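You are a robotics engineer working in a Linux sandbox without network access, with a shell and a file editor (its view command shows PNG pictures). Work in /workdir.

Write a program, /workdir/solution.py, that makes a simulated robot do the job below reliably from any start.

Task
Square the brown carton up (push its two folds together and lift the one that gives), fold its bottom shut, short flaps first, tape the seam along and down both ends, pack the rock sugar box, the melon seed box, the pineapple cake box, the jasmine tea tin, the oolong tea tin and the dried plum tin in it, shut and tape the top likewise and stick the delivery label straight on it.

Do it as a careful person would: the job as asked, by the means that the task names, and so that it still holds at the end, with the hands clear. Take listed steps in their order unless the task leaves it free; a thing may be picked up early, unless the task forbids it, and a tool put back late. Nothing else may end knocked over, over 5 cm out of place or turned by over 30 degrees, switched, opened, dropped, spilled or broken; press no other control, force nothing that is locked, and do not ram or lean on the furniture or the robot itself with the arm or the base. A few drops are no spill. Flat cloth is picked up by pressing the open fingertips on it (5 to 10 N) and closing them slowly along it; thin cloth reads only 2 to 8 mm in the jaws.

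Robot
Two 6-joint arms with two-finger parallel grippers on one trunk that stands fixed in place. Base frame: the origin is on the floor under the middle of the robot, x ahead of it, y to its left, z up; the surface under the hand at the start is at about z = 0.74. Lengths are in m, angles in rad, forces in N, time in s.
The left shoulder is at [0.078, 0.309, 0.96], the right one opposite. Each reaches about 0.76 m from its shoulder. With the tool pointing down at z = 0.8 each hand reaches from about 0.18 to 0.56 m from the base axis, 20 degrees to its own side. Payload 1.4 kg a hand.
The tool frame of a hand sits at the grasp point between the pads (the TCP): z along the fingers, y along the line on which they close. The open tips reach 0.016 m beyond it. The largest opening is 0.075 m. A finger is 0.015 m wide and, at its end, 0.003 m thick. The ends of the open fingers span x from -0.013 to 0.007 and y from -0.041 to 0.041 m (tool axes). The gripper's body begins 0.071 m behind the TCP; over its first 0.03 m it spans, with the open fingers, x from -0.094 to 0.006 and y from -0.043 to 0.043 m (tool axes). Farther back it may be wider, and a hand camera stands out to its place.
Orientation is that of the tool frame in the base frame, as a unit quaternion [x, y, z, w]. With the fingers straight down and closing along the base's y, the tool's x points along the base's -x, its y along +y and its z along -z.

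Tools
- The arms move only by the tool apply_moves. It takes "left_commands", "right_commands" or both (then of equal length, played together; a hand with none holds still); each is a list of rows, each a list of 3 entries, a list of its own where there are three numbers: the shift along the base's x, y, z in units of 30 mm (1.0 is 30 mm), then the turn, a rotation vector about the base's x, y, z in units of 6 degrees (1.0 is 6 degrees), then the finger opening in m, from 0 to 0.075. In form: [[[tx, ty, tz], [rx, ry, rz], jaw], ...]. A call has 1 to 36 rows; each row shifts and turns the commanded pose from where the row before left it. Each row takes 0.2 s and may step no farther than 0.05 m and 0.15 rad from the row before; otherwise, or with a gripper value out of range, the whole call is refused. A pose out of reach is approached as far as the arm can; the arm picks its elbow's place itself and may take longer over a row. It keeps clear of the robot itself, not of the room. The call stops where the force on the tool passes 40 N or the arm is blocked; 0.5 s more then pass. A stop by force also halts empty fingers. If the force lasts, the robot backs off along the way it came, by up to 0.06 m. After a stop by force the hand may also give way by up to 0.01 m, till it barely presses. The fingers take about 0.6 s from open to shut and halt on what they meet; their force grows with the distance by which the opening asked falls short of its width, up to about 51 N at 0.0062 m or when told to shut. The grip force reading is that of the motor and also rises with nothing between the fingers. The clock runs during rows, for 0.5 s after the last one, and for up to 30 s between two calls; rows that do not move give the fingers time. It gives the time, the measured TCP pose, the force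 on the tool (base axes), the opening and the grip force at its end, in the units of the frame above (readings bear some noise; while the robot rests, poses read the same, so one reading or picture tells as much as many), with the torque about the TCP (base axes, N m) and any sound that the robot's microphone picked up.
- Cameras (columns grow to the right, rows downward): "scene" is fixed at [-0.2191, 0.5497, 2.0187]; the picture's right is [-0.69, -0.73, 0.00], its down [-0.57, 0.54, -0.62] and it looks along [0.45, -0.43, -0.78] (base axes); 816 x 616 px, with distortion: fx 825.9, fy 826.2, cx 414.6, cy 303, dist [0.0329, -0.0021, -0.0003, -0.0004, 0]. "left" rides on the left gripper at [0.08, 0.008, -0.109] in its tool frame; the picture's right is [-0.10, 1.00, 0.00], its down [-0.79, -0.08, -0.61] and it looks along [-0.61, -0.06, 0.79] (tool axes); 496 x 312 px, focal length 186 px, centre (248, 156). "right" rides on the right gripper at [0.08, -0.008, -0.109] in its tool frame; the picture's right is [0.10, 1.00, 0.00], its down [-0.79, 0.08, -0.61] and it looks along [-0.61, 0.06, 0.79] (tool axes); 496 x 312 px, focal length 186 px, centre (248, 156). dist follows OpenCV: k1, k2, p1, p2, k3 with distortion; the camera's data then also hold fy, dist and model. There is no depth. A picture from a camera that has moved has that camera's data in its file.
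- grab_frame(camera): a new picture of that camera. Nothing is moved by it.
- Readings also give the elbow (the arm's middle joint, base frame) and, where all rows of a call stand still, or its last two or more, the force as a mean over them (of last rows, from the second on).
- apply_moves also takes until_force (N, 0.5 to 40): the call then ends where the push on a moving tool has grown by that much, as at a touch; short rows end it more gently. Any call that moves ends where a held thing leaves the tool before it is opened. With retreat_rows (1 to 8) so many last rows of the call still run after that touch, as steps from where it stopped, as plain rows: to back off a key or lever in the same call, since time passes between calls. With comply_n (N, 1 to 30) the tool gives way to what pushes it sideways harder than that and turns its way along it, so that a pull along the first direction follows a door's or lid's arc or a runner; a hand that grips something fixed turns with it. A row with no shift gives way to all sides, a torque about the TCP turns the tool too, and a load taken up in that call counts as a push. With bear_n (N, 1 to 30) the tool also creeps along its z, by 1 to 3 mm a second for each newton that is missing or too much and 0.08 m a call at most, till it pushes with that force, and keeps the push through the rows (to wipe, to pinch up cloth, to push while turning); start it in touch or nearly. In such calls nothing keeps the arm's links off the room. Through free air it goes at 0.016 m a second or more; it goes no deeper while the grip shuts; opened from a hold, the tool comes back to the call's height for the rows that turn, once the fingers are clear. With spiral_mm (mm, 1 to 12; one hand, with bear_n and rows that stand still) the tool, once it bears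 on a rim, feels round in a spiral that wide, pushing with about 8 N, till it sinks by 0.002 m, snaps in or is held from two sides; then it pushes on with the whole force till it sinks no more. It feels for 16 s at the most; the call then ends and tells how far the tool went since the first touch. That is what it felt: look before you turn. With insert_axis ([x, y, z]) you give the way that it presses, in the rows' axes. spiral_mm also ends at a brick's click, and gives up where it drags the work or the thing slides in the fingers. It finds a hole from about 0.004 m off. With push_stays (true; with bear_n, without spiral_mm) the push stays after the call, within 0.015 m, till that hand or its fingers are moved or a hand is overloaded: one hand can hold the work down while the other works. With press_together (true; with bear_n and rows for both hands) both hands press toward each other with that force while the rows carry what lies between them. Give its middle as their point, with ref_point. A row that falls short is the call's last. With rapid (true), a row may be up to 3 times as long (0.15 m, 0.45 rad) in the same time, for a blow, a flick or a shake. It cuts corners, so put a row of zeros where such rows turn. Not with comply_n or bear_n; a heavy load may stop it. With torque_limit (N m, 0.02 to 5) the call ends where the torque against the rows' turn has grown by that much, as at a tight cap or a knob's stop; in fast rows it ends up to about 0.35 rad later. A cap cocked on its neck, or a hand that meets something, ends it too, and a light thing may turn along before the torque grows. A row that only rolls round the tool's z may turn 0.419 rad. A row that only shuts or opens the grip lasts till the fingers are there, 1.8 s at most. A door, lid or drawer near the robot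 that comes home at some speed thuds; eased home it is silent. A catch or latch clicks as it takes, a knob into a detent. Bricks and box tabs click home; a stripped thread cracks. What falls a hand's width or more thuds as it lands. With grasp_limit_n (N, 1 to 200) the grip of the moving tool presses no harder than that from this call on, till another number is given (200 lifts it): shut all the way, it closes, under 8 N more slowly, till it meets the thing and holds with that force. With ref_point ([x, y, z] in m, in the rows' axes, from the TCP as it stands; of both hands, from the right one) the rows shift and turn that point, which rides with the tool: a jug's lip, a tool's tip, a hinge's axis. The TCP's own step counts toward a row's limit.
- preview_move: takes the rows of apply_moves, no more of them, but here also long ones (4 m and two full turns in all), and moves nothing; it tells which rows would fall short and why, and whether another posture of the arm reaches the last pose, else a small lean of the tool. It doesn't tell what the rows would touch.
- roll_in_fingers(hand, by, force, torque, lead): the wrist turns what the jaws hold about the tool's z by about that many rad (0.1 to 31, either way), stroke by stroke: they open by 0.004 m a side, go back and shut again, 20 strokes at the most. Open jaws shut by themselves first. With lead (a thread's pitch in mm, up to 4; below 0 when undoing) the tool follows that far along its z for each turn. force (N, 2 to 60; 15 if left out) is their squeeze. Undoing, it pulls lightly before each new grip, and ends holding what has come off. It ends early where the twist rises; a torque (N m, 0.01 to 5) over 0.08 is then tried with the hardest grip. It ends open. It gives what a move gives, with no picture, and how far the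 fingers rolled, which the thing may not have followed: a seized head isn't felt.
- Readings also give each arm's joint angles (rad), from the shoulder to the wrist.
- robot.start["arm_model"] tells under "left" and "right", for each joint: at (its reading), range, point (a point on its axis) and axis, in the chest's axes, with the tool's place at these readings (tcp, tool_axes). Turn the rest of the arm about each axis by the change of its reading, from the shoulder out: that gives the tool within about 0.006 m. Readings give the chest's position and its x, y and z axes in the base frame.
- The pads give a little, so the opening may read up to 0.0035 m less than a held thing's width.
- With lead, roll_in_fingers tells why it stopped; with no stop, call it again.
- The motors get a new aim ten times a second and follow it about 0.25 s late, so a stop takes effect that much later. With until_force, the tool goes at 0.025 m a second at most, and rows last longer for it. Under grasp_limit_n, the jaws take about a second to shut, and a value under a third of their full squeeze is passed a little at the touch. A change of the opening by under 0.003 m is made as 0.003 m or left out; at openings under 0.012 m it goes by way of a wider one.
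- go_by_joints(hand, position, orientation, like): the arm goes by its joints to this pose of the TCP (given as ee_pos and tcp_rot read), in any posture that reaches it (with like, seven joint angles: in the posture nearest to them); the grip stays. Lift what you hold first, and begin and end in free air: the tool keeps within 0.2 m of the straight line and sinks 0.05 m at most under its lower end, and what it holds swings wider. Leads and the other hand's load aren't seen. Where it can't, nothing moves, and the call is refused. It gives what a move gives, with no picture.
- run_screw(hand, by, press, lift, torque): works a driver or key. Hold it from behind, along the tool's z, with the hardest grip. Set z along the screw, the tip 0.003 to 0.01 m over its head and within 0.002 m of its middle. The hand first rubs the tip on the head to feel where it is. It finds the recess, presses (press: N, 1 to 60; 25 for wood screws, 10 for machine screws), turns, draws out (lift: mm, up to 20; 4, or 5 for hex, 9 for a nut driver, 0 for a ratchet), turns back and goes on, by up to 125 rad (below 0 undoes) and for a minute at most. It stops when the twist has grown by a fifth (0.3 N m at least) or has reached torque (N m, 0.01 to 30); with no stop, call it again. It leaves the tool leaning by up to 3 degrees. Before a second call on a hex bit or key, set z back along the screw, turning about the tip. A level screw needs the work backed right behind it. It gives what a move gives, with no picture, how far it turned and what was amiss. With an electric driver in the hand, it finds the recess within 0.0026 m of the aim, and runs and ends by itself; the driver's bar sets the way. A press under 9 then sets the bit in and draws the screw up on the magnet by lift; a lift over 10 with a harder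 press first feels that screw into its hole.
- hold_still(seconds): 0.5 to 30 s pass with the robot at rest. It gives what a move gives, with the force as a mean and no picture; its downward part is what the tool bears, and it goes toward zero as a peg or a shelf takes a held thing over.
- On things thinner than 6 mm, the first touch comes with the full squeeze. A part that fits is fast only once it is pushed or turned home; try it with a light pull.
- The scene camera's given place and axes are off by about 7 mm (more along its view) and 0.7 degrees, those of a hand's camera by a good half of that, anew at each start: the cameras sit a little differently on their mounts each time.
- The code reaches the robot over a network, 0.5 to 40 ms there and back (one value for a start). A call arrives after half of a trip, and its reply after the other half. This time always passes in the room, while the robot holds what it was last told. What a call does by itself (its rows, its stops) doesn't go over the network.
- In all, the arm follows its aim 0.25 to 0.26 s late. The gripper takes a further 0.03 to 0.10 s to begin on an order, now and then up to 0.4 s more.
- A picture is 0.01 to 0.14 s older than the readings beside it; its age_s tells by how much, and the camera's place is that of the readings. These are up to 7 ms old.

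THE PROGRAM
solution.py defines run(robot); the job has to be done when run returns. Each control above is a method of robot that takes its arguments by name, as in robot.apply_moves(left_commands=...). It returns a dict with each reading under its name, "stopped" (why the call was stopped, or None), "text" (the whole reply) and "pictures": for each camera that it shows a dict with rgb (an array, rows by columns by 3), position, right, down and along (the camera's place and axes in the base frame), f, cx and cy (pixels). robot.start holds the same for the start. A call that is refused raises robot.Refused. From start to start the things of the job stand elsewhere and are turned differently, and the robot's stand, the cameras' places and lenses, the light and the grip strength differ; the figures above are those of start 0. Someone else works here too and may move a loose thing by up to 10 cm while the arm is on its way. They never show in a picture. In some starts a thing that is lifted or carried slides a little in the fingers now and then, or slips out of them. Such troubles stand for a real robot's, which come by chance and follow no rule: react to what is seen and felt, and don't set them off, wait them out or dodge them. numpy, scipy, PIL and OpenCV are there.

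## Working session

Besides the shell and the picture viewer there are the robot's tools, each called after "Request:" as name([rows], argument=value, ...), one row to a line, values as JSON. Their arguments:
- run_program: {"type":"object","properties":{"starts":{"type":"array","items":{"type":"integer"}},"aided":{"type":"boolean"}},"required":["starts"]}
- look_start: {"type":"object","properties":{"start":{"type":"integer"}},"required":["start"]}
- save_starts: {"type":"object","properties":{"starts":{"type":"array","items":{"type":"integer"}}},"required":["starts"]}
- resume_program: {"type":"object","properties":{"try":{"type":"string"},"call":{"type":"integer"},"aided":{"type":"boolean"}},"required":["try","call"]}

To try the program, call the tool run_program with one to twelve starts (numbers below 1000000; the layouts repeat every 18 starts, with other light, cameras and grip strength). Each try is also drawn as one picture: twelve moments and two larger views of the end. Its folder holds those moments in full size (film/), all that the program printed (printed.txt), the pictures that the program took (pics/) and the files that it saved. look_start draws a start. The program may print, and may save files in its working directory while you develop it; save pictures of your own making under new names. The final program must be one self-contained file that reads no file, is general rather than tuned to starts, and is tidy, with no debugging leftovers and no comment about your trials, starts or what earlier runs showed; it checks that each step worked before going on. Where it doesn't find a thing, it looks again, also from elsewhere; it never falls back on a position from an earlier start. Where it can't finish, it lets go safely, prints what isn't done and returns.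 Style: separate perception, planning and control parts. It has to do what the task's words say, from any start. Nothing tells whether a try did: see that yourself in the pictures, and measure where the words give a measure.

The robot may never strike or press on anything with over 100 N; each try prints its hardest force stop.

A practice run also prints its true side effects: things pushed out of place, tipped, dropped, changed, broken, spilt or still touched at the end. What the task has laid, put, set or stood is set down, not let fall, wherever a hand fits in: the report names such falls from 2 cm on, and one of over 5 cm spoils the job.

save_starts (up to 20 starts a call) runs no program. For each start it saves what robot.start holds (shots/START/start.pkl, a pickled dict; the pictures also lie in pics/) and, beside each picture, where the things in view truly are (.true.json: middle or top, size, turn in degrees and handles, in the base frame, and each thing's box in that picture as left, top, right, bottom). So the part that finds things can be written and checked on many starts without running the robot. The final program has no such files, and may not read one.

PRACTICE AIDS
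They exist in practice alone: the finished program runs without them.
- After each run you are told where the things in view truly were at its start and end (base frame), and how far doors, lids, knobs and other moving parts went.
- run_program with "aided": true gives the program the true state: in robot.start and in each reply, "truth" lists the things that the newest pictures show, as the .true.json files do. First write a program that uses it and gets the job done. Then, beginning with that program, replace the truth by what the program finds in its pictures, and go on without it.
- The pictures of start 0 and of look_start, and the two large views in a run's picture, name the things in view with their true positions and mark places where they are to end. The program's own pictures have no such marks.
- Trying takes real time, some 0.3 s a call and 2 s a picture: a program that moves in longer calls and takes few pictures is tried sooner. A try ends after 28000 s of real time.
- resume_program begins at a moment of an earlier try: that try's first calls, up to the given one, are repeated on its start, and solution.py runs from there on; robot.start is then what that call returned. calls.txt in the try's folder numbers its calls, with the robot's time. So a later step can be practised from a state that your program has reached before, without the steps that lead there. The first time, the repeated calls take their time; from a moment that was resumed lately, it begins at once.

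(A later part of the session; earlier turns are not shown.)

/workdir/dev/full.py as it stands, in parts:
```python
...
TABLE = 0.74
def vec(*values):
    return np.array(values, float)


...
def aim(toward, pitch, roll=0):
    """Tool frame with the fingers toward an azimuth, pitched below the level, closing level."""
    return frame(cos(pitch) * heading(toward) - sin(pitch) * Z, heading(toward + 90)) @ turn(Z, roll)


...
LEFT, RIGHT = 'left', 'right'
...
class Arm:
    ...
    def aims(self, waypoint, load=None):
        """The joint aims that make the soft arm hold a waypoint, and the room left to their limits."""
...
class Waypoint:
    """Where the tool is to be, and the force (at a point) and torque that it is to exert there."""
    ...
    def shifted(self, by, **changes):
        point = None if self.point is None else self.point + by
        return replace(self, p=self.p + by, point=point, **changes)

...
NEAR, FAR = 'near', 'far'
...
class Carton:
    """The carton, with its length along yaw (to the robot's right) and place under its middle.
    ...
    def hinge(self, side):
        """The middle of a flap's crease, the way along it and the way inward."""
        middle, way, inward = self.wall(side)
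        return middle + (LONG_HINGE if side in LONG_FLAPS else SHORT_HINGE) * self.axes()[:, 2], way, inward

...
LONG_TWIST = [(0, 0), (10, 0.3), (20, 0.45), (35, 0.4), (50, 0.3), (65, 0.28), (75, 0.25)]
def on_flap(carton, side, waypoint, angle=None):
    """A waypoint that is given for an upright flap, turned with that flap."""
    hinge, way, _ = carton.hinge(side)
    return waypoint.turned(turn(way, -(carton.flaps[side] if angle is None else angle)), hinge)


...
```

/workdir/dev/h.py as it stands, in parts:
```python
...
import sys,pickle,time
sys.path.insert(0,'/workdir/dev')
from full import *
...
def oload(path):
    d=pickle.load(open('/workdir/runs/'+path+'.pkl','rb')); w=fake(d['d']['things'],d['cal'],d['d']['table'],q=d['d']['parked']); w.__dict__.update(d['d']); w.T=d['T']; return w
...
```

```bash
cd /workdir; cat dev/t1.py dev/t3.py | head -40; cat > /tmp/a.py <<'E'
import sys; sys.path.insert(0,'/workdir/dev')
from h import *
w=oload('067_start0/trouble'); a=w.arms.arm[LEFT]
for taped in (False,True):
  for side in (FAR,NEAR):
    for pitch in (4,10,16,22):
      s=''
      for (x,y,yaw) in [(.42,-.155,-52),(.44,-.14,-56),(.42,-.19,-50),(.42,-.19,-60),(.45,-.19,-45),(.40,-.22,-50),(.44,-.1,-56)]:
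        c=Carton(vec(x,y,TABLE),yaw,taped=taped)
        g=Waypoint(c.hinge(side)[0]-0.092*c.along+0.052*Z,aim(c.yaw,pitch),0.04); h,way,_=c.hinge(side)
        r=min(a.aims(x)[1] for x in [g.shifted(0.015*Z-0.05*c.along),g]+[replace(on_flap(c,side,g,an),force=-6*Z,point=h,torque=-t*way) for an,t in LONG_TWIST])
        s+=f' {r:5.2f}'
      print(taped,side,pitch,s)
E
python3 /tmp/a.py
```

```text
from off import *
# kinematic maps, empty table
w=world(3); w.things={'gun':Gun(vec(0.5,-1.2,TABLE),0)}; w.fixtures=[]; P=planner(w)
def chart(name,make,work,yaws):
    print(name); t0=time.time()
    for x in np.arange(0.54,0.27,-0.04):
        print(f'{x:.2f}',' | '.join(''.join((lambda r:'.' if r<=0 else str(min(9,int(10*r))))(P.choose(*work(make(vec(x,y,TABLE),yaw)),0,0.9)[1]) for y in np.arange(0.04,-0.37,-0.04)) for yaw in yaws))
    print('yaws',yaws,'y 0.04..-0.36',round(time.time()-t0))
if __name__=='__main__':
    chart('squaring',FlatCarton,lambda c:(squaring(c),c),(-105,-90,-75,-60))
    chart('sliding',FlatCarton,lambda c:(sliding(c,c),c),(-114,-90,-75,-53))
    L=lambda p,y:Carton(p,y,True,shear=80)
    chart('standing',L,lambda c:(standing_up(c,c),c),(-105,-90,-75,-60))
from t1 import *
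def D(n,o,c,lim=0.45):
    print(n,c.place[:2],c.yaw); o=list(o); b=P.choose(o,c,-3)[0]; print(' option',[i for i,x in enumerate(o) if x is b]); diag(P,b,c,lim)
if __name__=='__main__':
  c=Carton(vec(0.38,-0.22,TABLE),-85,shear=85); D('L',folding_short(c,LEFT,135),c)
  P.loads=dict(left=None,right=TAPING_GRIP.load())
  for x,y,yaw,t in ((0.44,-0.15,-55,1),(0.42,-0.22,-55,1),(0.42,-0.15,-68,1),(0.38,-0.12,-58,1)):
    c=Carton(vec(x,y,TABLE),yaw,taped=t).with_flaps(left=88,right=88,near=45,far=45); D('tape',taping(c,TAPING_GRIP),c,0.3)
False far 4   0.10  0.09  0.18  0.16  0.24  0.23  0.02
False far 10   0.18  0.16  0.26  0.23  0.32  0.31  0.08
False far 16   0.26  0.23  0.35  0.30  0.42  0.41  0.16
False far 22   0.35  0.32  0.45  0.38  0.52  0.51  0.24
False near 4   0.10  0.12  0.17  0.19  0.21  0.20  0.06
False near 10   0.18  0.21  0.23  0.27  0.27  0.26  0.16
False near 16   0.26  0.31  0.31  0.37  0.34  0.33  0.27
False near 22   0.35  0.42  0.39  0.47  0.42  0.41  0.39
True far 4  -0.17 -0.17 -0.05 -0.08  0.02  0.01 -0.28
True far 10  -0.09 -0.11  0.03 -0.01  0.11  0.09 -0.22
True far 16  -0.00 -0.03  0.12  0.06  0.20  0.19 -0.15
True far 22   0.10  0.05  0.22  0.14  0.31  0.30 -0.06
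True near 4  -0.17 -0.13 -0.08 -0.04 -0.01 -0.03 -0.22
True near 10  -0.09 -0.04 -0.01  0.04  0.05  0.03 -0.12
True near 16   0.00  0.06  0.07  0.14  0.12  0.10 -0.00
True near 22   0.10  0.18  0.16  0.25  0.20  0.18  0.13
```

```bash
cd /workdir; cat src/d_wfind.py; cat src/f5_goods.py src/j_pack.py
```

```text
# ======================================================================================
# Perception: finding things
# ======================================================================================

SCENE = 'scene'
SURE = 0.45         # share of an outline that has to lie on edges of the pictures


def placed(thing, values):
    return replace(thing, place=vec(values[0], values[1], thing.place[2]), yaw=values[2])


def hiding(things):
    return [replace(solid, colour=None) for solid in solids_of(things)]


def fit_thing(make, guess, spread, views, others):
    """The thing, made from values that begin with its place, whose outline fits best; and the fit.

    Each view is allowed a small error of its own, in height and in its line of sight.
    """
    cover, thing, size = hiding(others), make(guess), len(guess)

    def scene(values):
        solids = make(values).solids() + cover
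        return [(replace(view, position=view.position + error[0] * Z, centre=view.centre + error[1:]), solids)
                for view, error in zip(views, values[size:].reshape(-1, 3))]

    views = [view for view in views if any(view.shows(solid.block().corners()).any() for solid in thing.solids())]
    reach = max([view.focal[0] * 2 * spread[0] / norm(thing.place - view.position) for view in views] + [7])
    fit = fit_outlines(scene, [*guess] + [0, 0, 0] * len(views), [*spread] + [0.0015, 0.4, 0.4] * len(views),
                       (int(min(reach, 24)), 5, 3) if views else ())
    return make(fit.values), fit


def refine(thing, views, others=(), shift=0.012, spin=8.0):
    """The thing in the place nearby where its outline fits best, and the fit."""
    return fit_thing(functools.partial(placed, thing), [*thing.place[:2], thing.yaw], [shift, shift, spin], views, others)


def colour_spots(thing):
    """By colour: points spread over the solids of a thing and points on the table around it, about its place."""
    solids, spots = [s for s in placed(thing, NONE).solids() if s.colour and s.block().half[0] > 0.02], {}
    for solid in solids:
        half = solid.shape.corners.max(axis=0) * (0.75 if solid.block().is_round else 0.92)
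        steps = [np.linspace(-h, h, min(6, max(2, round(h / 0.012)))) if h > 0.006 else [h] for h in half]
        steps[2] = steps[2][-1:] if solid.axes[2, 2] > 0.9 else steps[2]
        spots.setdefault(solid.colour, []).extend(solid.middle + solid.axes @ p for p in itertools.product(*steps))
    corners = np.vstack([solid.block().corners() for solid in solids])
    around = [at_height(corners[(corners @ heading(a)).argmax()] + 0.025 * heading(a), TABLE) for a in range(15, 360, 30)]
    return {colour: (np.array(points[::1 + len(points) // 40]), np.array(around)) for colour, points in spots.items()}


def likely_places(thing, views, low, high, yaws, step):
    """The places (x, y, yaw) where the pictures show all the colours of a thing and not around it, best first."""
    grid = np.array(list(itertools.product(np.arange(low[0], high[0], step), np.arange(low[1], high[1], step), [0])))

    def mean_at(view, shown, spots):
        points = (grid[:, None] + spots).reshape(-1, 3)
        column, row = np.clip(view.project(points) + 1.5, 0, vec(*shown.shape[::-1]) - 1).astype(int).T
        return shown[row, column].reshape(len(grid), -1).mean(axis=1)

    by_colour = []
    for colour, (spots, around) in colour_spots(thing).items():
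        by_colour.append(np.zeros((len(yaws), len(grid))))
        for view in views:
            own = likeness(view.rgb, colour)
            inside, outside = np.pad((own - 0.3) * (view.hidden == 0), 1), np.pad(own * (view.hidden == 0), 1)
            for i, R in enumerate(turn(Z, yaw) for yaw in yaws):
                by_colour[-1][i] += mean_at(view, inside, spots @ R.T) - 0.7 * mean_at(view, outside, around @ R.T)
    scores = np.mean(by_colour, axis=0) + np.min(by_colour, axis=0)
    while scores.max() > 0.05:
        i, k = np.unravel_index(scores.argmax(), scores.shape)
        yield vec(grid[k, 0], grid[k, 1], yaws[i])
        scores[:, np.linalg.norm(grid - grid[k], axis=1) < 0.045] = 0


def search(thing, views, low, high, yaws, others=(), step=0.012):
    """Look for a thing anywhere between two corners; None if it isn't seen."""
    thing = replace(thing, place=TABLE * Z)
    spins = (-45, 0, 45, 90) if isinstance(thing, Good) and not thing.is_round else (0,)
    found = []
    for values in itertools.islice(likely_places(thing, views, low, high, yaws, step), 3):
        found += [refine(placed(thing, values + spin * Z), views, others, 0.012, 12) for spin in spins]
    found = [(candidate, fit) for candidate, fit in found if fit.share > SURE and not any(
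        block.distance(candidate.place + 0.015 * Z) < 0.005 for block in blocks_of(others))]
    return max(found, key=lambda pair: pair[1].found * pair[1].share)[0] if found else None


def find_again(thing, views, others, shift=0.01, spin=5.0):
    """The thing near its last place or, if it has been moved, a little way off; None if it isn't seen well."""
    found, fit = refine(thing, views, others, shift, spin)
    if fit.share < 0.65:
        yaws = thing.yaw + (np.zeros(1) if isinstance(thing, Good) else np.arange(-48, 49, 8))
        moved = search(thing, views, thing.place - 0.15, thing.place + 0.15, yaws, others)
        if moved is not None:
            found, fit = max((found, fit), refine(moved, views, others, 0.01, 5), key=lambda pair: pair[1].share)
    return found if fit.share > SURE and fit.found > 14 and fit.spread[:2].max() < 0.002 else None


def refine_carton(carton, views, others):
    """Like refine, but the carton's shear and the angles of its folded flaps are fitted as well."""
    if isinstance(carton, FlatCarton):
        return refine(carton, views, others)

    def make(values):
        return replace(placed(carton, values), shear=values[3], flaps=dict(zip(carton.flaps, np.minimum(values[4:8], 110))))

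    rigid = carton.taped or max(carton.flaps.values()) > 30
    return fit_thing(make, [*carton.place[:2], carton.yaw, carton.shear, *carton.flaps.values()],
                     [0.012, 0.012, 5, 1 if rigid else 7] + [8 if 5 < angle < 88 else 2 for angle in carton.flaps.values()],
                     views, others)


def find_carton(guesses, views, others):
    """The carton in the likeliest of several shapes, near their places or a little way off; None if it isn't seen."""
    def worth(pair):
        return pair[1].found * pair[1].share

    found, fit = max((refine_carton(guess, views, others) for guess in guesses), key=worth)
    if fit.share < SURE + 0.05:
        moved = [refine_carton(placed(guess, values), views, others) for guess in guesses
                 for values in itertools.islice(likely_places(guess, views, guess.place - 0.16, guess.place + 0.16,
                                                              guess.yaw + np.arange(-48, 49, 8), 0.016), 1)]
        found, fit = max([(found, fit)] + moved, key=worth)
    found, fit = refine_carton(found, views, others)
    return found if fit.share > SURE and fit.spread[:2].max() < 0.002 else None


def confirmed(things, views):
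    """Those of the named things whose outlines the views bear out."""
    def is_seen(name):
        solids = things[name].solids() + hiding(thing for other, thing in things.items() if other != name)
        outlines = [Outline(view, solids, 3) for view in views]
        return sum(o.share() * len(o.pixels) for o in outlines) > SURE * sum(len(o.pixels) for o in outlines)

    return {name: thing for name, thing in things.items() if is_seen(name)}


def find_on_table(views, known):
    """Add to the known things, by name, those that the views show."""
    wanted = [('carton', FlatCarton(NONE, 0), (0.2, -0.55), (0.7, 0.15), np.arange(-150, -29, 6), 0.02),
              ('gun', Gun(NONE, 0), (0.25, -0.85), (0.75, -0.25), np.arange(-180, 180, 12), 0.016),
              ('feeder', Feeder(NONE, 0), (0.4, -0.45), (0.9, 0.3), np.arange(-60, 61, 12), 0.014)]
    wanted += [(good.name, good, (0.15, -0.3), (0.9, 0.55), [0], 0.01) for good in GOODS]
    known = dict(known)
    for name, thing, low, high, yaws, step in wanted:
        thing = known.get(name) or search(thing, views, low, high, yaws, list(known.values()), step)
        if thing is not None:
            known[name] = thing
    return known


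class TableMap:
    """Where the table is, and what stands on it apart from the known things."""
    LOW, CELL, SHAPE = vec(0.1, -0.95), 0.01, (85, 155)

    def __init__(self, views, things):
        cells = np.indices(self.SHAPE).reshape(2, -1).T
        spots = np.column_stack([self.LOW + self.CELL * cells, np.full(len(cells), TABLE)])
        solids = solids_of(things)
        votes, seen = np.zeros(len(spots)), np.zeros(len(spots))
        for view in views:
            rays = spots - view.position
            clear = view.shows(spots) & (rays[:, 2] < -0.3 * np.linalg.norm(rays, axis=1))
            for solid in solids:
                clear[clear] = solid.reach_of_rays(view.position, rays[clear]) > 1
            rgb = view.sample(view.project(spots).reshape(*self.SHAPE, 2)).reshape(-1, 3)
            votes += clear * likeness(rgb, 'table') * (rgb.max(axis=1) < 0.68)
            seen += clear
        under = np.min([block.distance(spots) for block in blocks_of(things)], axis=0) < 0.025
        bare = ((votes > 0.45 * seen) | under).reshape(self.SHAPE).astype(np.uint8)
        bare = cv2.morphologyEx(bare, cv2.MORPH_OPEN, np.ones((4, 4), np.uint8))
        parts = cv2.connectedComponents(bare, connectivity=4)[1]
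        top = parts == np.bincount(parts[under.reshape(self.SHAPE) & (parts > 0)]).argmax()
        self.top = cv2.fillConvexPoly(np.zeros_like(bare), cv2.convexHull(cv2.findNonZero(top.astype(np.uint8))), 1)
        taken = (seen.reshape(self.SHAPE) > 0) & (bare == 0) & (np.maximum.accumulate(
            cv2.erode(self.top, np.ones((7, 7), np.uint8)), axis=0) > 0)
        self.taken = cv2.morphologyEx(taken.astype(np.uint8), cv2.MORPH_OPEN, np.ones((4, 4), np.uint8))
        self.room = cv2.distanceTransform(self.top, cv2.DIST_L2, 3) * self.CELL

    def room_at(self, points):
        """How far points are from the table's edge."""
        cells = np.rint((np.atleast_2d(points)[:, :2] - self.LOW) / self.CELL).astype(int)
        return self.room[tuple(np.clip(cells, 0, np.array(self.SHAPE) - 1).T)]

    def blocks(self, strip=6, height=0.3):
        """The unknown things, each reaching from its front to the far side of the table."""
        blocks = []
        for first in range(0, self.SHAPE[1] - strip, strip):
            rows = np.flatnonzero(self.taken[:, first:first + strip].sum(axis=1) >= strip / 2)
            if len(rows):
                front = self.LOW + self.CELL * vec(rows[0], first + strip / 2 - 0.5)
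                blocks.append(standing_block(front + vec(0.3, 0), (0.6, strip * self.CELL, height)))
        return blocks


# ======================================================================================
# Perception: calibration
# ======================================================================================

@dataclass
class Shot:
    """A picture with its camera as given, and the joint readings of the arm that carries it."""
    camera: str
    view: View
    joints: np.ndarray = None


class Calibration:
    """How the arms and the cameras truly stand: nine errors for each arm, then six for each camera."""
    SPREAD = np.concatenate([[0.015, 0.015, 0.015, 0.05, 0.04, 0.04, 0.004, 0.004, 0.004]] * 2
                            + [[0.004] * 3 + [0.005] * 3] * 2 + [[0.007, 0.007, 0.012] + [0.012] * 3])

    def __init__(self, values=np.zeros(len(SPREAD))):
        self.values = values
        self.arm = {LEFT: Arm(LEFT, values[:9]), RIGHT: Arm(RIGHT, values[9:18])}
        self.mount = dict(zip((LEFT, RIGHT, SCENE), values[18:].reshape(3, 6)))

    def view(self, shot):
        view, error = shot.view, self.mount[shot.camera]
        position, axes = view.position + view.axes @ error[:3], view.axes @ from_rotvec(error[3:])
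        if shot.camera != SCENE:
            (p0, R0), (p, R) = ideal_pose(shot.camera, shot.joints), self.arm[shot.camera].pose(shot.joints)
            position, axes = p + R @ R0.T @ (position - p0), R @ R0.T @ axes
        return replace(view, position=position, axes=axes)


def match_freely(view, solids, pivot):
    """The outline of solids, matched to a picture whose camera may be well off; None if there is no match."""
    def scene(values):
        E = from_rotvec(values[3:])
        return [(replace(view, position=pivot + values[:3] + E @ (view.position - pivot), axes=E @ view.axes), solids)]

    fit = fit_outlines(scene, np.zeros(6), [0.018] * 3 + [0.05] * 3, (32, 10, 4), 1500)
    return Outline(*scene(fit.values)[0], 3) if fit.share > 0.5 and fit.found > 25 else None


def calibrate(shots, things):
    """Fit the errors of the arms and cameras, and the places of the things, to all the pictures at once.

    Returns the calibration, the things and how many pictures of each camera agreed.
    """
    given, size = Calibration(), len(Calibration.SPREAD)
    solids = solids_of(things.values())
    matches = [(shot, Outline(shot.view, solids, 3) if shot.camera == SCENE else
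                match_freely(given.view(shot), solids, ideal_pose(shot.camera, shot.joints)[0])) for shot in shots]
    matches = [(shot, outline) for shot, outline in matches if outline is not None]

    def unpack(values):
        return Calibration(values[:size]), {name: placed(thing, pose) for (name, thing), pose
                                            in zip(things.items(), values[size:].reshape(-1, 3))}

    def scene_of(chosen):
        def scene(values):
            calibration, moved = unpack(values)
            solids = solids_of(moved.values())
            return [(calibration.view(shot), solids) for shot in chosen]
        return scene

    guess = np.concatenate([np.zeros(size)] + [[*thing.place[:2], thing.yaw] for thing in things.values()])
    spread = np.concatenate([Calibration.SPREAD] + [[0.03, 0.03, 10]] * len(things))
    used, outlines = zip(*matches)
    fit = fit_outlines(scene_of(used), guess, spread, (40, 6, 3, 3), 0, outlines)
    agreed = dict.fromkeys((LEFT, RIGHT, SCENE), 0)
    for shot, (view, solids) in zip(shots, scene_of(shots)(fit.values)):
        agreed[shot.camera] += int(Outline(view, solids, 3).share() > SURE)
    return *unpack(fit.values), agreed


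# ======================================================================================
# Planning: the goods
# ======================================================================================

FLOOR = TABLE + 2 * BOARD + 0.001           # of the taped carton
GOOD_WEIGHT = 0.6
PADS = vec(-0.003, 0, 0.006)                # where the fingers hold a good, in the tool frame


@dataclass
class Slot:
    """A place in the carton, the pitches at which a hand fits there, and the earlier slot that it stands on."""
    along: float
    side: int
    pitches: tuple
    below: int = None


# The left end stays empty, so that its flap can be bent in far enough to stay down.
SLOTS = [Slot(0.072, 1, (42,)), Slot(0.072, -1, (42,)), Slot(0.01, 1, (83,)), Slot(0.01, -1, (83,)),
         Slot(0.072, 1, (42,), 0), Slot(0.072, -1, (42,), 1)]


@dataclass
class Carry:
    """How one hand takes a good, sets it down and leaves it, and how the good then stands."""
    hand: str
    good: Good
    taking: list
    setting: list
    leaving: list
    result: Good


def width_across(good, grasp):
    return good.size[int(abs(grasp.R[:, 1] @ heading(good.yaw)) < 0.7)]


def grasps(good, pitches, either_side=False):
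    """Ways to take a good by its upper half, each a waypoint above it and one at it."""
    turns = range(0, 360, 20) if good.is_round else (90, 270, 0, 180) if either_side else (90, 270)
    for spin, pitch in itertools.product(turns, pitches):
        R = aim(good.yaw + spin, pitch)
        grasp = Waypoint(good.place + (good.size[2] - 0.011) * Z - R @ PADS, R)
        grasp.jaw = min(OPEN, width_across(good, grasp) + 0.02)
        yield [grasp.shifted(0.06 * Z), grasp]


def held(good, grasp):
    """A good as the load of the hand that has taken it."""
    solid = good.solids()[0].moved(grasp.R.T, -grasp.R.T @ grasp.p)
    corners = solid.middle + solid.shape.corners[::1 + 2 * good.is_round] @ solid.axes.T
    return Load(GOOD_WEIGHT, solid.middle, np.vstack([np.column_stack([corners, 0 * corners[:, 0]]), [*solid.middle, 0.02]]))


def lowered(load, R, point, level):
    """The waypoint with the pads over a point and the load's lowest corner at a level."""
    return Waypoint(at_height(point - R @ PADS, level - (load.balls[:-1, :3] @ R[2]).min()), R)


def into_carton(hand, good, taking, carton, slot, level, flip, pitch):
    """The hand is almost as wide as the carton: it goes in along the middle, then leans to one side."""
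    load, jaw = held(good, taking[-1]), width_across(good, taking[-1]) + 0.006
    R = aim(carton.yaw + flip, pitch)
    leaning = R @ turn(X, -15 * slot.side * cos(flip))
    down = [lowered(load, R, carton.point(slot.along), carton.top()[2] + FLAP + 0.025),
            lowered(load, R, carton.point(slot.along), level + 0.055),
            lowered(load, leaning, carton.point(slot.along, 0.028 * slot.side), level + 0.046),
            lowered(load, leaning, carton.point(slot.along, 0.032 * slot.side), level)]
    out = [down[3], down[3].shifted(0.03 * Z - 0.008 * slot.side * carton.across), down[1], down[0]]
    result = replace(good, place=at_height(carton.point(slot.along, 0.038 * slot.side), level), yaw=carton.yaw + 90)
    return Carry(hand, good, taking, down, [replace(w, jaw=jaw) for w in out], result)


def onto_table(hand, good, taking, result):
    down = [replace(riding(w, good, result), jaw=0) for w in taking]
    return Carry(hand, good, taking, down, [replace(w, jaw=taking[0].jaw) for w in down[::-1]], result)


class PackingPlanner:
    """Finds the next move toward filling a slot. space(hand, *without) tells what is in a hand's way."""

    def __init__(self, space, carton, slot, level):
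        self.space, self.carton, self.slot, self.level = space, carton, slot, level
        sample = replace(GOODS[3], place=carton.place)
        self.entries = []
        for hand, flip, pitch in itertools.product(SIDE, (0, 180), slot.pitches):
            carry = into_carton(hand, sample, next(grasps(sample, [pitch])), carton, slot, level, flip, pitch)
            if (flip == 0 or pitch > 80) and merit(space(hand, *NAMES[3:]), carry.leaving) > 0.05:
                self.entries.append((hand, flip, pitch))

    def direct(self, good):
        """The best way to put a good straight into the slot, and its score; None if there is none."""
        top, best = 0.1, None
        for hand, flip, pitch in self.entries:
            space = self.space(hand, good.name)
            for tilt in (0, 8, -8, 15, -15):
                for taking in grasps(good, [pitch + tilt]) if top < 0.5 - abs(tilt) / 80 else ():
                    score = min(0.5, merit(space, taking[::-1], True)) - abs(tilt) / 80
                    if score > top:
                        top, best = score, into_carton(hand, good, taking, self.carton, self.slot, self.level, flip, pitch)
        return best, top

    def by_way_of(self, good, spots):
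        """A way to set a good down on one of the spots, from where it can go straight into the slot."""
        takings = [(hand, taking) for hand in SIDE for space in [self.space(hand, good.name)]
                   for taking in grasps(good, (85, 70, 58, 48, 40), True) if merit(space, taking[::-1], True) > 0.2]
        takings.sort(key=lambda option: width_across(good, option[1][1]))
        spaces = {hand: self.space(hand, good.name) for hand in SIDE}
        for spot, yaw in itertools.product(spots if takings else (), range(0, 360, 30)):
            result = replace(good, place=spot, yaw=yaw)
            if any(merit(spaces[hand], taking[::-1], True) > 0.4 for hand, _, pitch in self.entries
                   for taking in grasps(result, [pitch])):
                for hand, taking in takings:
                    carry = onto_table(hand, good, taking, result)
                    if merit(spaces[hand], carry.leaving, True) > 0.4:
                        return carry
        return None


class Job(Setting):
    def drag_carton(self, goal):
        carton = self.things['carton']
        spaces = {hand: self.space(hand, 'carton') for hand in SIDE}
        hand, (approach, slide, retreat) = best_of(
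            ((hand, way) for way in dragging(carton, goal) for hand in SIDE),
            lambda option: merit(spaces[option[0]], sum(option[1], [])), 'move the carton')
        self.travel(hand, approach[0])
        self.arms.go(hand, *approach)
        self.arms.grip(hand, 0, 200)
        self.arms.go(hand, *slide, speed=0.06)
        self.arms.grip(hand, retreat[0].jaw)
        self.arms.go(hand, *retreat)
        self.things['carton'] = goal

    def take(self, carry):
        arms, hand, good = self.arms, carry.hand, carry.good
        above, grasp = carry.taking
        arms.go(hand, grasp.shifted(0.02 * Z))
        arms.go(hand, grasp, speed=0.05)
        arms.settle(hand, grasp)
        width = arms.grip(hand, 0, 12)
        arms.load[hand] = held(good, grasp)
        arms.go(hand, replace(above, jaw=0))
        del self.things[good.name]
        print('   took', good.name, hand, width, arms.width(hand))

    def set_down(self, carry):
        arms, hand = self.arms, carry.hand
        self.travel(hand, carry.setting[0])
        for waypoint in carry.setting[:-1]:
            arms.go(hand, waypoint, speed=0.08)
            arms.settle(hand, waypoint, 0.003)
        arms.go(hand, carry.setting[-1], speed=0.04)
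        print('   miss', ((arms.pose(hand)[0] - carry.setting[-1].p) @ self.things['carton'].axes() * 1e3).round())
        arms.load[hand] = None
        arms.grip(hand, carry.leaving[0].jaw)
        arms.go(hand, *carry.leaving[1:], speed=0.06)
        self.things[carry.good.name] = carry.result

    def free_spots(self, good):
        spots = np.array([[x, y, TABLE] for x in np.arange(0.26, 0.56, 0.03) for y in np.arange(-0.15, 0.25, 0.03)])
        room = np.min([b.distance(spots + 0.02 * Z) for b in blocks_of(self.others(good.name))] + [self.table.room_at(spots)], axis=0)
        return sorted(spots[room > 0.07], key=lambda spot: norm(spot - vec(0.38, 0, TABLE)))

    def pack_next(self):
        slot = SLOTS[len(self.packed)]
        level = FLOOR if slot.below is None else FLOOR + self.things[self.packed[slot.below]].size[2]
        self.park()
        self.refresh()
        planner = PackingPlanner(self.space, self.things['carton'], slot, level)
        goods = [self.things[g.name] for g in GOODS if g.name not in self.packed and (g.is_round or len(self.packed) > 1)]
        goods.sort(key=lambda good: good.is_round != (slot.along > 0.03))
        options = [(carry, score + 0.2 * (good.is_round == (slot.along > 0.03))) for good in goods for carry, score in [planner.direct(good)] if carry]
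        if options:
            carry = max(options, key=lambda option: option[1])[0]
        else:
            carry = next(filter(None, (planner.by_way_of(good, self.free_spots(good)) for good in goods)))
        self.travel(carry.hand, carry.taking[0])
        seen = self.locate(carry.good.name, (carry.hand, SCENE))
        if seen.is_round:
            seen = replace(seen, yaw=carry.good.yaw)
        carry = replace(carry, good=seen, taking=[riding(w, carry.good, seen) for w in carry.taking])
        self.take(carry)
        self.set_down(carry)
        if options:
            self.packed.append(carry.good.name)
        return carry
```

```bash
cd /workdir; cat src/d_vision.py; cat dev/viz.py | head -30
```

```text
# ======================================================================================
# Perception: pictures
# ======================================================================================

# Colours as (log red / green, log green / blue), from pale to deep, once the table has its own colour.
COLOURS = {'table': [(0.07, 0.19)], 'white': [(0.0, 0.02)], 'brown': [(0.23, 0.35), (0.38, 0.62), (0.44, 0.85)],
           'blue': [(-0.16, -0.21), (-0.7, -0.57)], 'yellow': [(0.14, 0.65), (0.26, 1.7)],
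           'orange': [(0.44, 0.4), (0.64, 0.72), (0.76, 1.4)], 'green': [(-0.2, 0.22), (-0.62, 0.5)],
           'red': [(0.58, 0.1), (1.15, 0.14)], 'purple': [(0.17, -0.28), (0.45, -0.72)]}
EDGE_BIAS = 0.5     # pixels by which the brighter side of an edge seems to spread


def chroma(rgb):
    logs = np.log(np.maximum(rgb, 0) + 0.015)
    return np.stack([logs[..., 0] - logs[..., 1], logs[..., 1] - logs[..., 2]], axis=-1)


@functools.cache
def colour_chart(colour):
    """For chromas from -2 to 2 in steps of 0.01: how surely each is the named colour."""
    grid = np.stack(np.mgrid[-200:201, -200:201], axis=-1) / 100
    distance = {}
    for name, line in COLOURS.items():
        shades = [shade for a, b in zip(line, line[1:]) for shade in np.linspace(a, b, 12)] or line
        distance[name] = np.min([np.linalg.norm(grid - shade, axis=-1) for shade in shades], axis=0)
    mine = distance.pop(colour)
    return np.clip(0.5 + (np.min(list(distance.values()), axis=0) - mine) / 0.12, 0, 1)


def likeness(rgb, colour):
    """How surely (0 to 1) each pixel has the named colour; the table has a brightness of about 0.5."""
    c, light = chroma(rgb), rgb.max(axis=-1)
    if colour == 'dark':
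        return np.clip((0.36 - light) / 0.1, 0, 1) * np.clip(3.5 - 10 * np.linalg.norm(c + vec(0.03, 0.1), axis=-1), 0, 1)
    index = np.clip(100 * c + 200.5, 0, 400).astype(int)
    darkest = {'white': 0.6, 'table': 0.2}.get(colour, 0.06)
    return colour_chart(colour)[index[..., 0], index[..., 1]] * np.clip(0.5 + 4 * (light / darkest - 1), 0, 1)


@dataclass
class View:
    """A colour-balanced picture with its camera; hidden marks the pixels that the robot may cover."""
    rgb: np.ndarray
    position: np.ndarray
    axes: np.ndarray
    focal: np.ndarray
    centre: np.ndarray
    lens: np.ndarray
    hidden: np.ndarray = None

    @classmethod
    def of(cls, picture):
        return cls(picture['rgb'].astype(np.float32) / 255, vec(*picture['position']),
                   np.column_stack([picture['right'], picture['down'], picture['along']]),
                   vec(picture['f'], picture.get('fy', picture['f'])), vec(picture['cx'], picture['cy']) - 0.5,
                   vec(*picture.get('dist', [0] * 5)), np.zeros(picture['rgb'].shape[:2], np.uint8))

    def depth(self, points):
        return (points - self.position) @ self.axes[:, 2]

    def project(self, points):
        local = (np.atleast_2d(points) - self.position) @ self.axes
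        x, y = (local[:, :2] / np.maximum(local[:, 2:], 1e-3)).T
        if self.lens.any():
            k1, k2, p1, p2, k3 = self.lens
            r = np.minimum(x * x + y * y, 1.0)
            gain = 1 + r * (k1 + r * (k2 + r * k3))
            x, y = x * gain + 2 * p1 * x * y + p2 * (r + 2 * x * x), y * gain + p1 * (r + 2 * y * y) + 2 * p2 * x * y
        return np.column_stack([x, y]) * self.focal + self.centre

    def rays(self, pixels):
        flat = (np.atleast_2d(pixels) - self.centre) / self.focal
        if self.lens.any():
            flat = cv2.undistortPoints(flat[:, None], np.eye(3), self.lens)[:, 0]
        rays = np.column_stack([flat, np.ones(len(flat))]) @ self.axes.T
        return rays / np.linalg.norm(rays, axis=1, keepdims=True)

    def on_level(self, pixels, z):
        rays = self.rays(pixels)
        return self.position + rays * (z - self.position[2]) / np.minimum(rays[:, 2:], -1e-3)

    def is_open(self, pixels):
        """Whether pixels lie in the picture and clear of the robot."""
        height, width = self.hidden.shape
        column, row = np.moveaxis(np.rint(np.clip(pixels, -1, 9999)).astype(int), -1, 0)
        inside = (column > 0) & (column < width - 1) & (row > 0) & (row < height - 1)
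        return inside & (self.hidden[row * inside, column * inside] == 0)

    def shows(self, points):
        return (self.depth(points) > 0.03) & self.is_open(self.project(points))

    def sample(self, pixels):
        """Colours at an array (rows, columns, 2) of pixel places."""
        return cv2.remap(self.rgb, pixels.astype(np.float32), None, cv2.INTER_LINEAR, borderMode=cv2.BORDER_REPLICATE)

    def hide(self, corners, border):
        """Mark as hidden what a convex body with these corners covers."""
        ahead = list(zip(corners, self.depth(corners) - 0.01))
        points = [p for p, d in ahead if d > 0]
        points += [p + (q - p) * d / (d - e) for p, d in ahead for q, e in ahead if d > 0 >= e]
        if points:
            hull = cv2.convexHull(self.project(np.array(points)).astype(np.int32))
            cv2.fillConvexPoly(self.hidden, hull, 1)
            cv2.polylines(self.hidden, [hull], True, 1, 2 * border)

    def hide_own_hand(self, p, R, jaw):
        for side in (1, -1):
            self.hide(p + (FINGER_CORNERS + jaw / 2 * Y) * vec(1, side, 1) @ R.T, 6)
        palm = Block(vec(-0.044, 0, -0.078), vec(0.051, max(0.045, jaw / 2 + 0.025), 0.02), np.eye(3))
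        self.hide(p + palm.corners() @ R.T, 6)

    def hide_balls(self, balls):
        for ball, pixel, depth in zip(balls, self.project(balls[:, :3]), self.depth(balls[:, :3])):
            if depth > ball[3] and np.abs(pixel).max() < 1500:
                radius = self.focal[0] * (ball[3] + 0.012) * (norm(ball[:3] - self.position) / depth) / depth
                cv2.circle(self.hidden, np.rint(pixel).astype(int).tolist(), int(radius), 1, -1)


def table_gains(view):
    """Factors for red, green and blue that give the table its standard colour, or None if too little shows."""
    spots = np.array([[x, y, TABLE] for x in np.arange(0.3, 0.72, 0.008) for y in np.arange(-0.6, 0.15, 0.008)])
    spots = spots[view.shows(spots)]
    if len(spots) < 400:
        return None
    rgb = view.sample(view.project(spots)[None])[0]
    c = chroma(rgb)
    near = (np.linalg.norm(c - COLOURS['table'][0], axis=1) < 0.2) & (rgb[:, 1] > 0.55 * np.percentile(rgb[:, 1], 70))
    if near.sum() < 250:
        return None
    usual = np.median(c[near], axis=0)
    for _ in range(5):
        usual = c[near & (np.linalg.norm(c - usual, axis=1) <= max(0.07, np.linalg.norm(c[near] - usual, axis=1).min()))].mean(axis=0)
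    red, blue = COLOURS['table'][0] - usual
    green = np.median(rgb[near & (np.linalg.norm(c - usual, axis=1) < 0.1), 1])
    return (0.47 / green * np.exp(vec(red, 0, -blue))).astype(np.float32)


# ======================================================================================
# Perception: fitting outlines
# ======================================================================================

class Outline:
    """Points on the outlines of some solids as a view shows them, with the picture's edges near each."""

    def __init__(self, view, solids, reach):
        owner, local, tangent = self._points(view, solids)
        self.owner, self.local = owner, local
        points = self.points(solids)
        rays = points - view.position
        distance = np.linalg.norm(rays, axis=1)
        keep = view.shows(points) & (points[:, 2] > TABLE - 0.004)
        for i, solid in enumerate(solids):
            keep &= (owner == i) | (solid.reach_of_rays(view.position, rays / distance[:, None]) > distance - 0.004)
        self.owner, self.local, points, tangent = owner[keep], local[keep], points[keep], tangent[keep]
        self.pixels = view.project(points)
        self.offsets, self.weights, self.normals = np.zeros((0, 4)), np.zeros((0, 4)), np.zeros((0, 2))
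        if len(points):
            along = view.project(points + 1e-4 * tangent) - self.pixels
            self.normals = np.column_stack([along[:, 1], -along[:, 0]]) / np.linalg.norm(along, axis=1, keepdims=True)
            middles = np.array([solid.middle for solid in solids])[self.owner]
            inward = view.project(points + 1e-3 * (middles - points)) - self.pixels
            self.normals *= -np.sign((inward * self.normals).sum(axis=1, keepdims=True))
            self._find_edges(view, solids, reach)

    @staticmethod
    def _points(view, solids):
        owner, local, tangent = [0], [NONE + 99], [X]
        for i, solid in enumerate(solids):
            shape, eye = solid.shape, (view.position - solid.middle) @ solid.axes
            facing = shape.normals @ eye > shape.offsets
            rim = shape.edges[facing[shape.edges[:, 2]] != facing[shape.edges[:, 3]]] if solid.colour else []
            for a, b, _, _ in rim:
                a, b = shape.corners[a], shape.corners[b]
                count = int(view.focal[0] * norm(np.cross(a - eye, b - eye)) / norm((a + b) / 2 - eye) ** 2 / 5 + 0.7)
                count = min(count, 40) if norm(b - a) > 1.2 * BOARD else 0
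                owner += [i] * count
                local += [a + (b - a) * (k + 0.5) / count for k in range(count)]
                tangent += [solid.axes @ (b - a) / norm(b - a)] * count
        return np.array(owner), np.array(local), np.array(tangent)

    def points(self, solids):
        axes = np.array([solid.axes for solid in solids])[self.owner]
        return np.array([solid.middle for solid in solids])[self.owner] + np.einsum('nij,nj->ni', axes, self.local)

    def _behind(self, view, solids):
        """For each point: whether its own colour lies beyond it, and whether that is the same flat face."""
        rays = view.rays(self.pixels + 3 * self.normals)
        reaches = np.array([solid.reach_of_rays(view.position, rays) for solid in solids])
        beyond, hit = reaches.argmin(axis=0), np.isfinite(reaches.min(axis=0))
        colours = np.array([str(solid.colour) for solid in solids])
        faces, middles = np.array([s.axes[:, 2] for s in solids]), np.array([s.middle for s in solids])
        alike = hit & (colours[beyond] == colours[self.owner])
        level = (np.abs((faces[beyond] * faces[self.owner]).sum(axis=1)) > 0.95) & (
            np.abs(((middles[beyond] - middles[self.owner]) * faces[self.owner]).sum(axis=1)) < 0.008)
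        return colours[self.owner], alike, alike & level

    def _find_edges(self, view, solids, reach):
        """Keep, for each point, the four likeliest edges along its normal."""
        colours, inner, flush = self._behind(view, solids)
        steps = np.arange(-reach - 4, reach + 5)
        line = self.pixels[:, None] + steps[:, None] * self.normals[:, None]
        side = self.normals[:, None, ::-1] * vec(1.3, -1.3)
        rgb = sum(view.sample(line + k * side) for k in (-1, 0, 1)) / 3
        own = np.zeros(rgb.shape[:2])
        for colour in set(colours):
            own[colours == colour] = likeness(rgb[colours == colour], colour)
        step = np.linalg.norm(rgb[:, 2:] - rgb[:, :-2], axis=-1) / ((rgb[:, 2:] + rgb[:, :-2]).mean(axis=-1) / 2 + 0.1)
        before, at, after = step[:, 2:-4], step[:, 3:-3], step[:, 4:-2]
        inside, outside = (own[:, :-8] + own[:, 1:-7] + own[:, 2:-6]) / 3, (own[:, 7:-1] + own[:, 8:]) / 2
        clear = view.is_open(line)
        weight = (np.clip(at / 0.12 - 0.25, 0, 1) * ((at >= before) & (at > after)) * clear[:, 2:-6] * clear[:, 6:-2]
                  * np.clip(1.5 * inside, 0, 1) * np.where(inner[:, None], 0.6 * outside, 1 - 0.9 * outside))
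        offset = steps[4:-4] + 0.5 * (before - after) / np.minimum(before - 2 * at + after, -1e-6)
        offset += EDGE_BIAS * np.where(colours == 'white', -1, 1)[:, None]
        best = np.argsort(-weight * (1 - 0.3 * np.abs(steps[4:-4]) / reach), axis=1)[:, :4]
        self.offsets = np.clip(np.take_along_axis(offset, best, 1), -reach - 1, reach + 1)[~flush]
        self.weights = np.take_along_axis(weight, best, 1)[~flush]
        self.owner, self.local, self.pixels, self.normals, self.inner = (
            a[~flush] for a in (self.owner, self.local, self.pixels, self.normals, inner))

    def share(self):
        """How much of it lies on edges of the picture."""
        return (self.weights * np.exp(-0.5 * (self.offsets / 1.2) ** 2)).max(axis=1).sum() / max(len(self.pixels), 12)

    def shifts(self, view, solids):
        """How far each point has moved along its normal, in pixels, with the view and solids changed."""
        return ((view.project(self.points(solids)) - self.pixels) * self.normals).sum(axis=1)


@dataclass
class Fit:
    values: np.ndarray
    spread: np.ndarray      # how far off each value may still be
    found: float            # how many outline points lie on an edge of the picture
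    points: int

    @property
    def share(self):
        return self.found / max(self.points, 12)


def fit_outlines(scene, guess, spread, reaches=(16, 6, 3), tries=300, matched=None):
    """The values near guess for which scene(values), a list of (view, solids), best fits its pictures.

    Outlines that have been matched to their edges already may be given for the first round.
    """
    guess, spread = np.asarray(guess, float), np.asarray(spread, float)
    size, chance = len(guess), np.random.default_rng(0)
    at, fit = np.zeros(size), Fit(guess, spread, 0, 0)
    for reach in reaches:
        outlines = matched or [Outline(view, solids, reach) for view, solids in scene(guess + at * spread)]
        matched = None
        offsets, weights = (np.vstack([getattr(o, name) for o in outlines]) for name in ('offsets', 'weights'))
        if len(offsets) < 6:
            break
        shifts = np.column_stack([np.concatenate([o.shifts(*seen) for o, seen in zip(outlines, scene(
            guess + (at + 0.01 * nudge) * spread))]) for nudge in np.eye(size, size + 1, 1).T])
        offsets, slopes = offsets - shifts[:, :1], (shifts[:, 1:] - shifts[:, :1]) / 0.01

        def support(step, width):
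            return weights * np.exp(-0.5 * ((offsets - (step @ slopes.T)[..., None]) / width) ** 2)

        def worth(step, width):
            return 0.5 * support(step, width).max(axis=-1).sum(axis=-1) - 0.5 * ((at + step) ** 2).sum(axis=-1)

        def climb(step, width):
            while True:
                for _ in range(4):
                    pull = support(step, width)
                    pull /= (pull.sum(axis=1, keepdims=True) + 0.15) * (2 * width ** 2)
                    normal = (slopes.T * pull.sum(axis=1)) @ slopes + np.eye(size)
                    step = np.linalg.solve(normal, slopes.T @ (pull * offsets).sum(axis=1) - at)
                if width <= 1:
                    return step, normal
                width = max(1.0, 0.6 * width)

        starts = [(np.zeros(size), reach / 2), (np.zeros(size), 1.5)]
        if tries and reach > 4:
            steps = chance.normal(0, 1, (tries, size))
            steps /= np.maximum(1, np.sqrt(((steps @ slopes.T) ** 2).mean(axis=1, keepdims=True)) / (0.7 * reach))
            starts += [(step, reach / 5) for step in steps[np.argsort(-worth(steps, reach / 5))[:4]]]
        step, normal = max((climb(*start) for start in starts), key=lambda result: worth(result[0], 1.2))
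        at = at + step
        fit = Fit(guess + at * spread, spread * np.sqrt(np.diag(np.linalg.inv(normal))),
                  float(support(step, 1.2).max(axis=1).sum()), len(offsets))
    return fit


from h import *
def draw(view,solids,scale=2,flip=None,reach=3):
    im=np.clip(view.rgb[:,:,::-1]*255,0,255).astype(np.uint8); im[view.hidden>0]//=2
    im=cv2.resize(im,None,fx=scale,fy=scale,interpolation=cv2.INTER_CUBIC)
    if solids:
        o=Outline(view,solids,reach)
        for p,w,of in zip(o.pixels,o.weights,o.offsets):
            s=(w*np.exp(-0.5*(of/1.2)**2)).max()
            cv2.circle(im,tuple(int(round(v)) for v in (p+0.5)*scale-0.5),1,(0,255,0) if s>0.4 else (0,0,255),-1)
    if view.rgb.shape[0]==312 and flip is not False: im=im[::-1,::-1].copy()
    return im
def sheet(ims,cols,name='a'):
    H=max(i.shape[0] for i in ims); W=max(i.shape[1] for i in ims)
    M=np.zeros((H*((len(ims)+cols-1)//cols),W*cols,3),np.uint8)
    for k,i in enumerate(ims): M[k//cols*H:k//cols*H+i.shape[0],k%cols*W:k%cols*W+i.shape[1]]=i
    k=min(1,1500/M.shape[1]); cv2.imwrite(f'/workdir/v/{name}.png',cv2.resize(M,None,fx=k,fy=k,interpolation=cv2.INTER_AREA))
```

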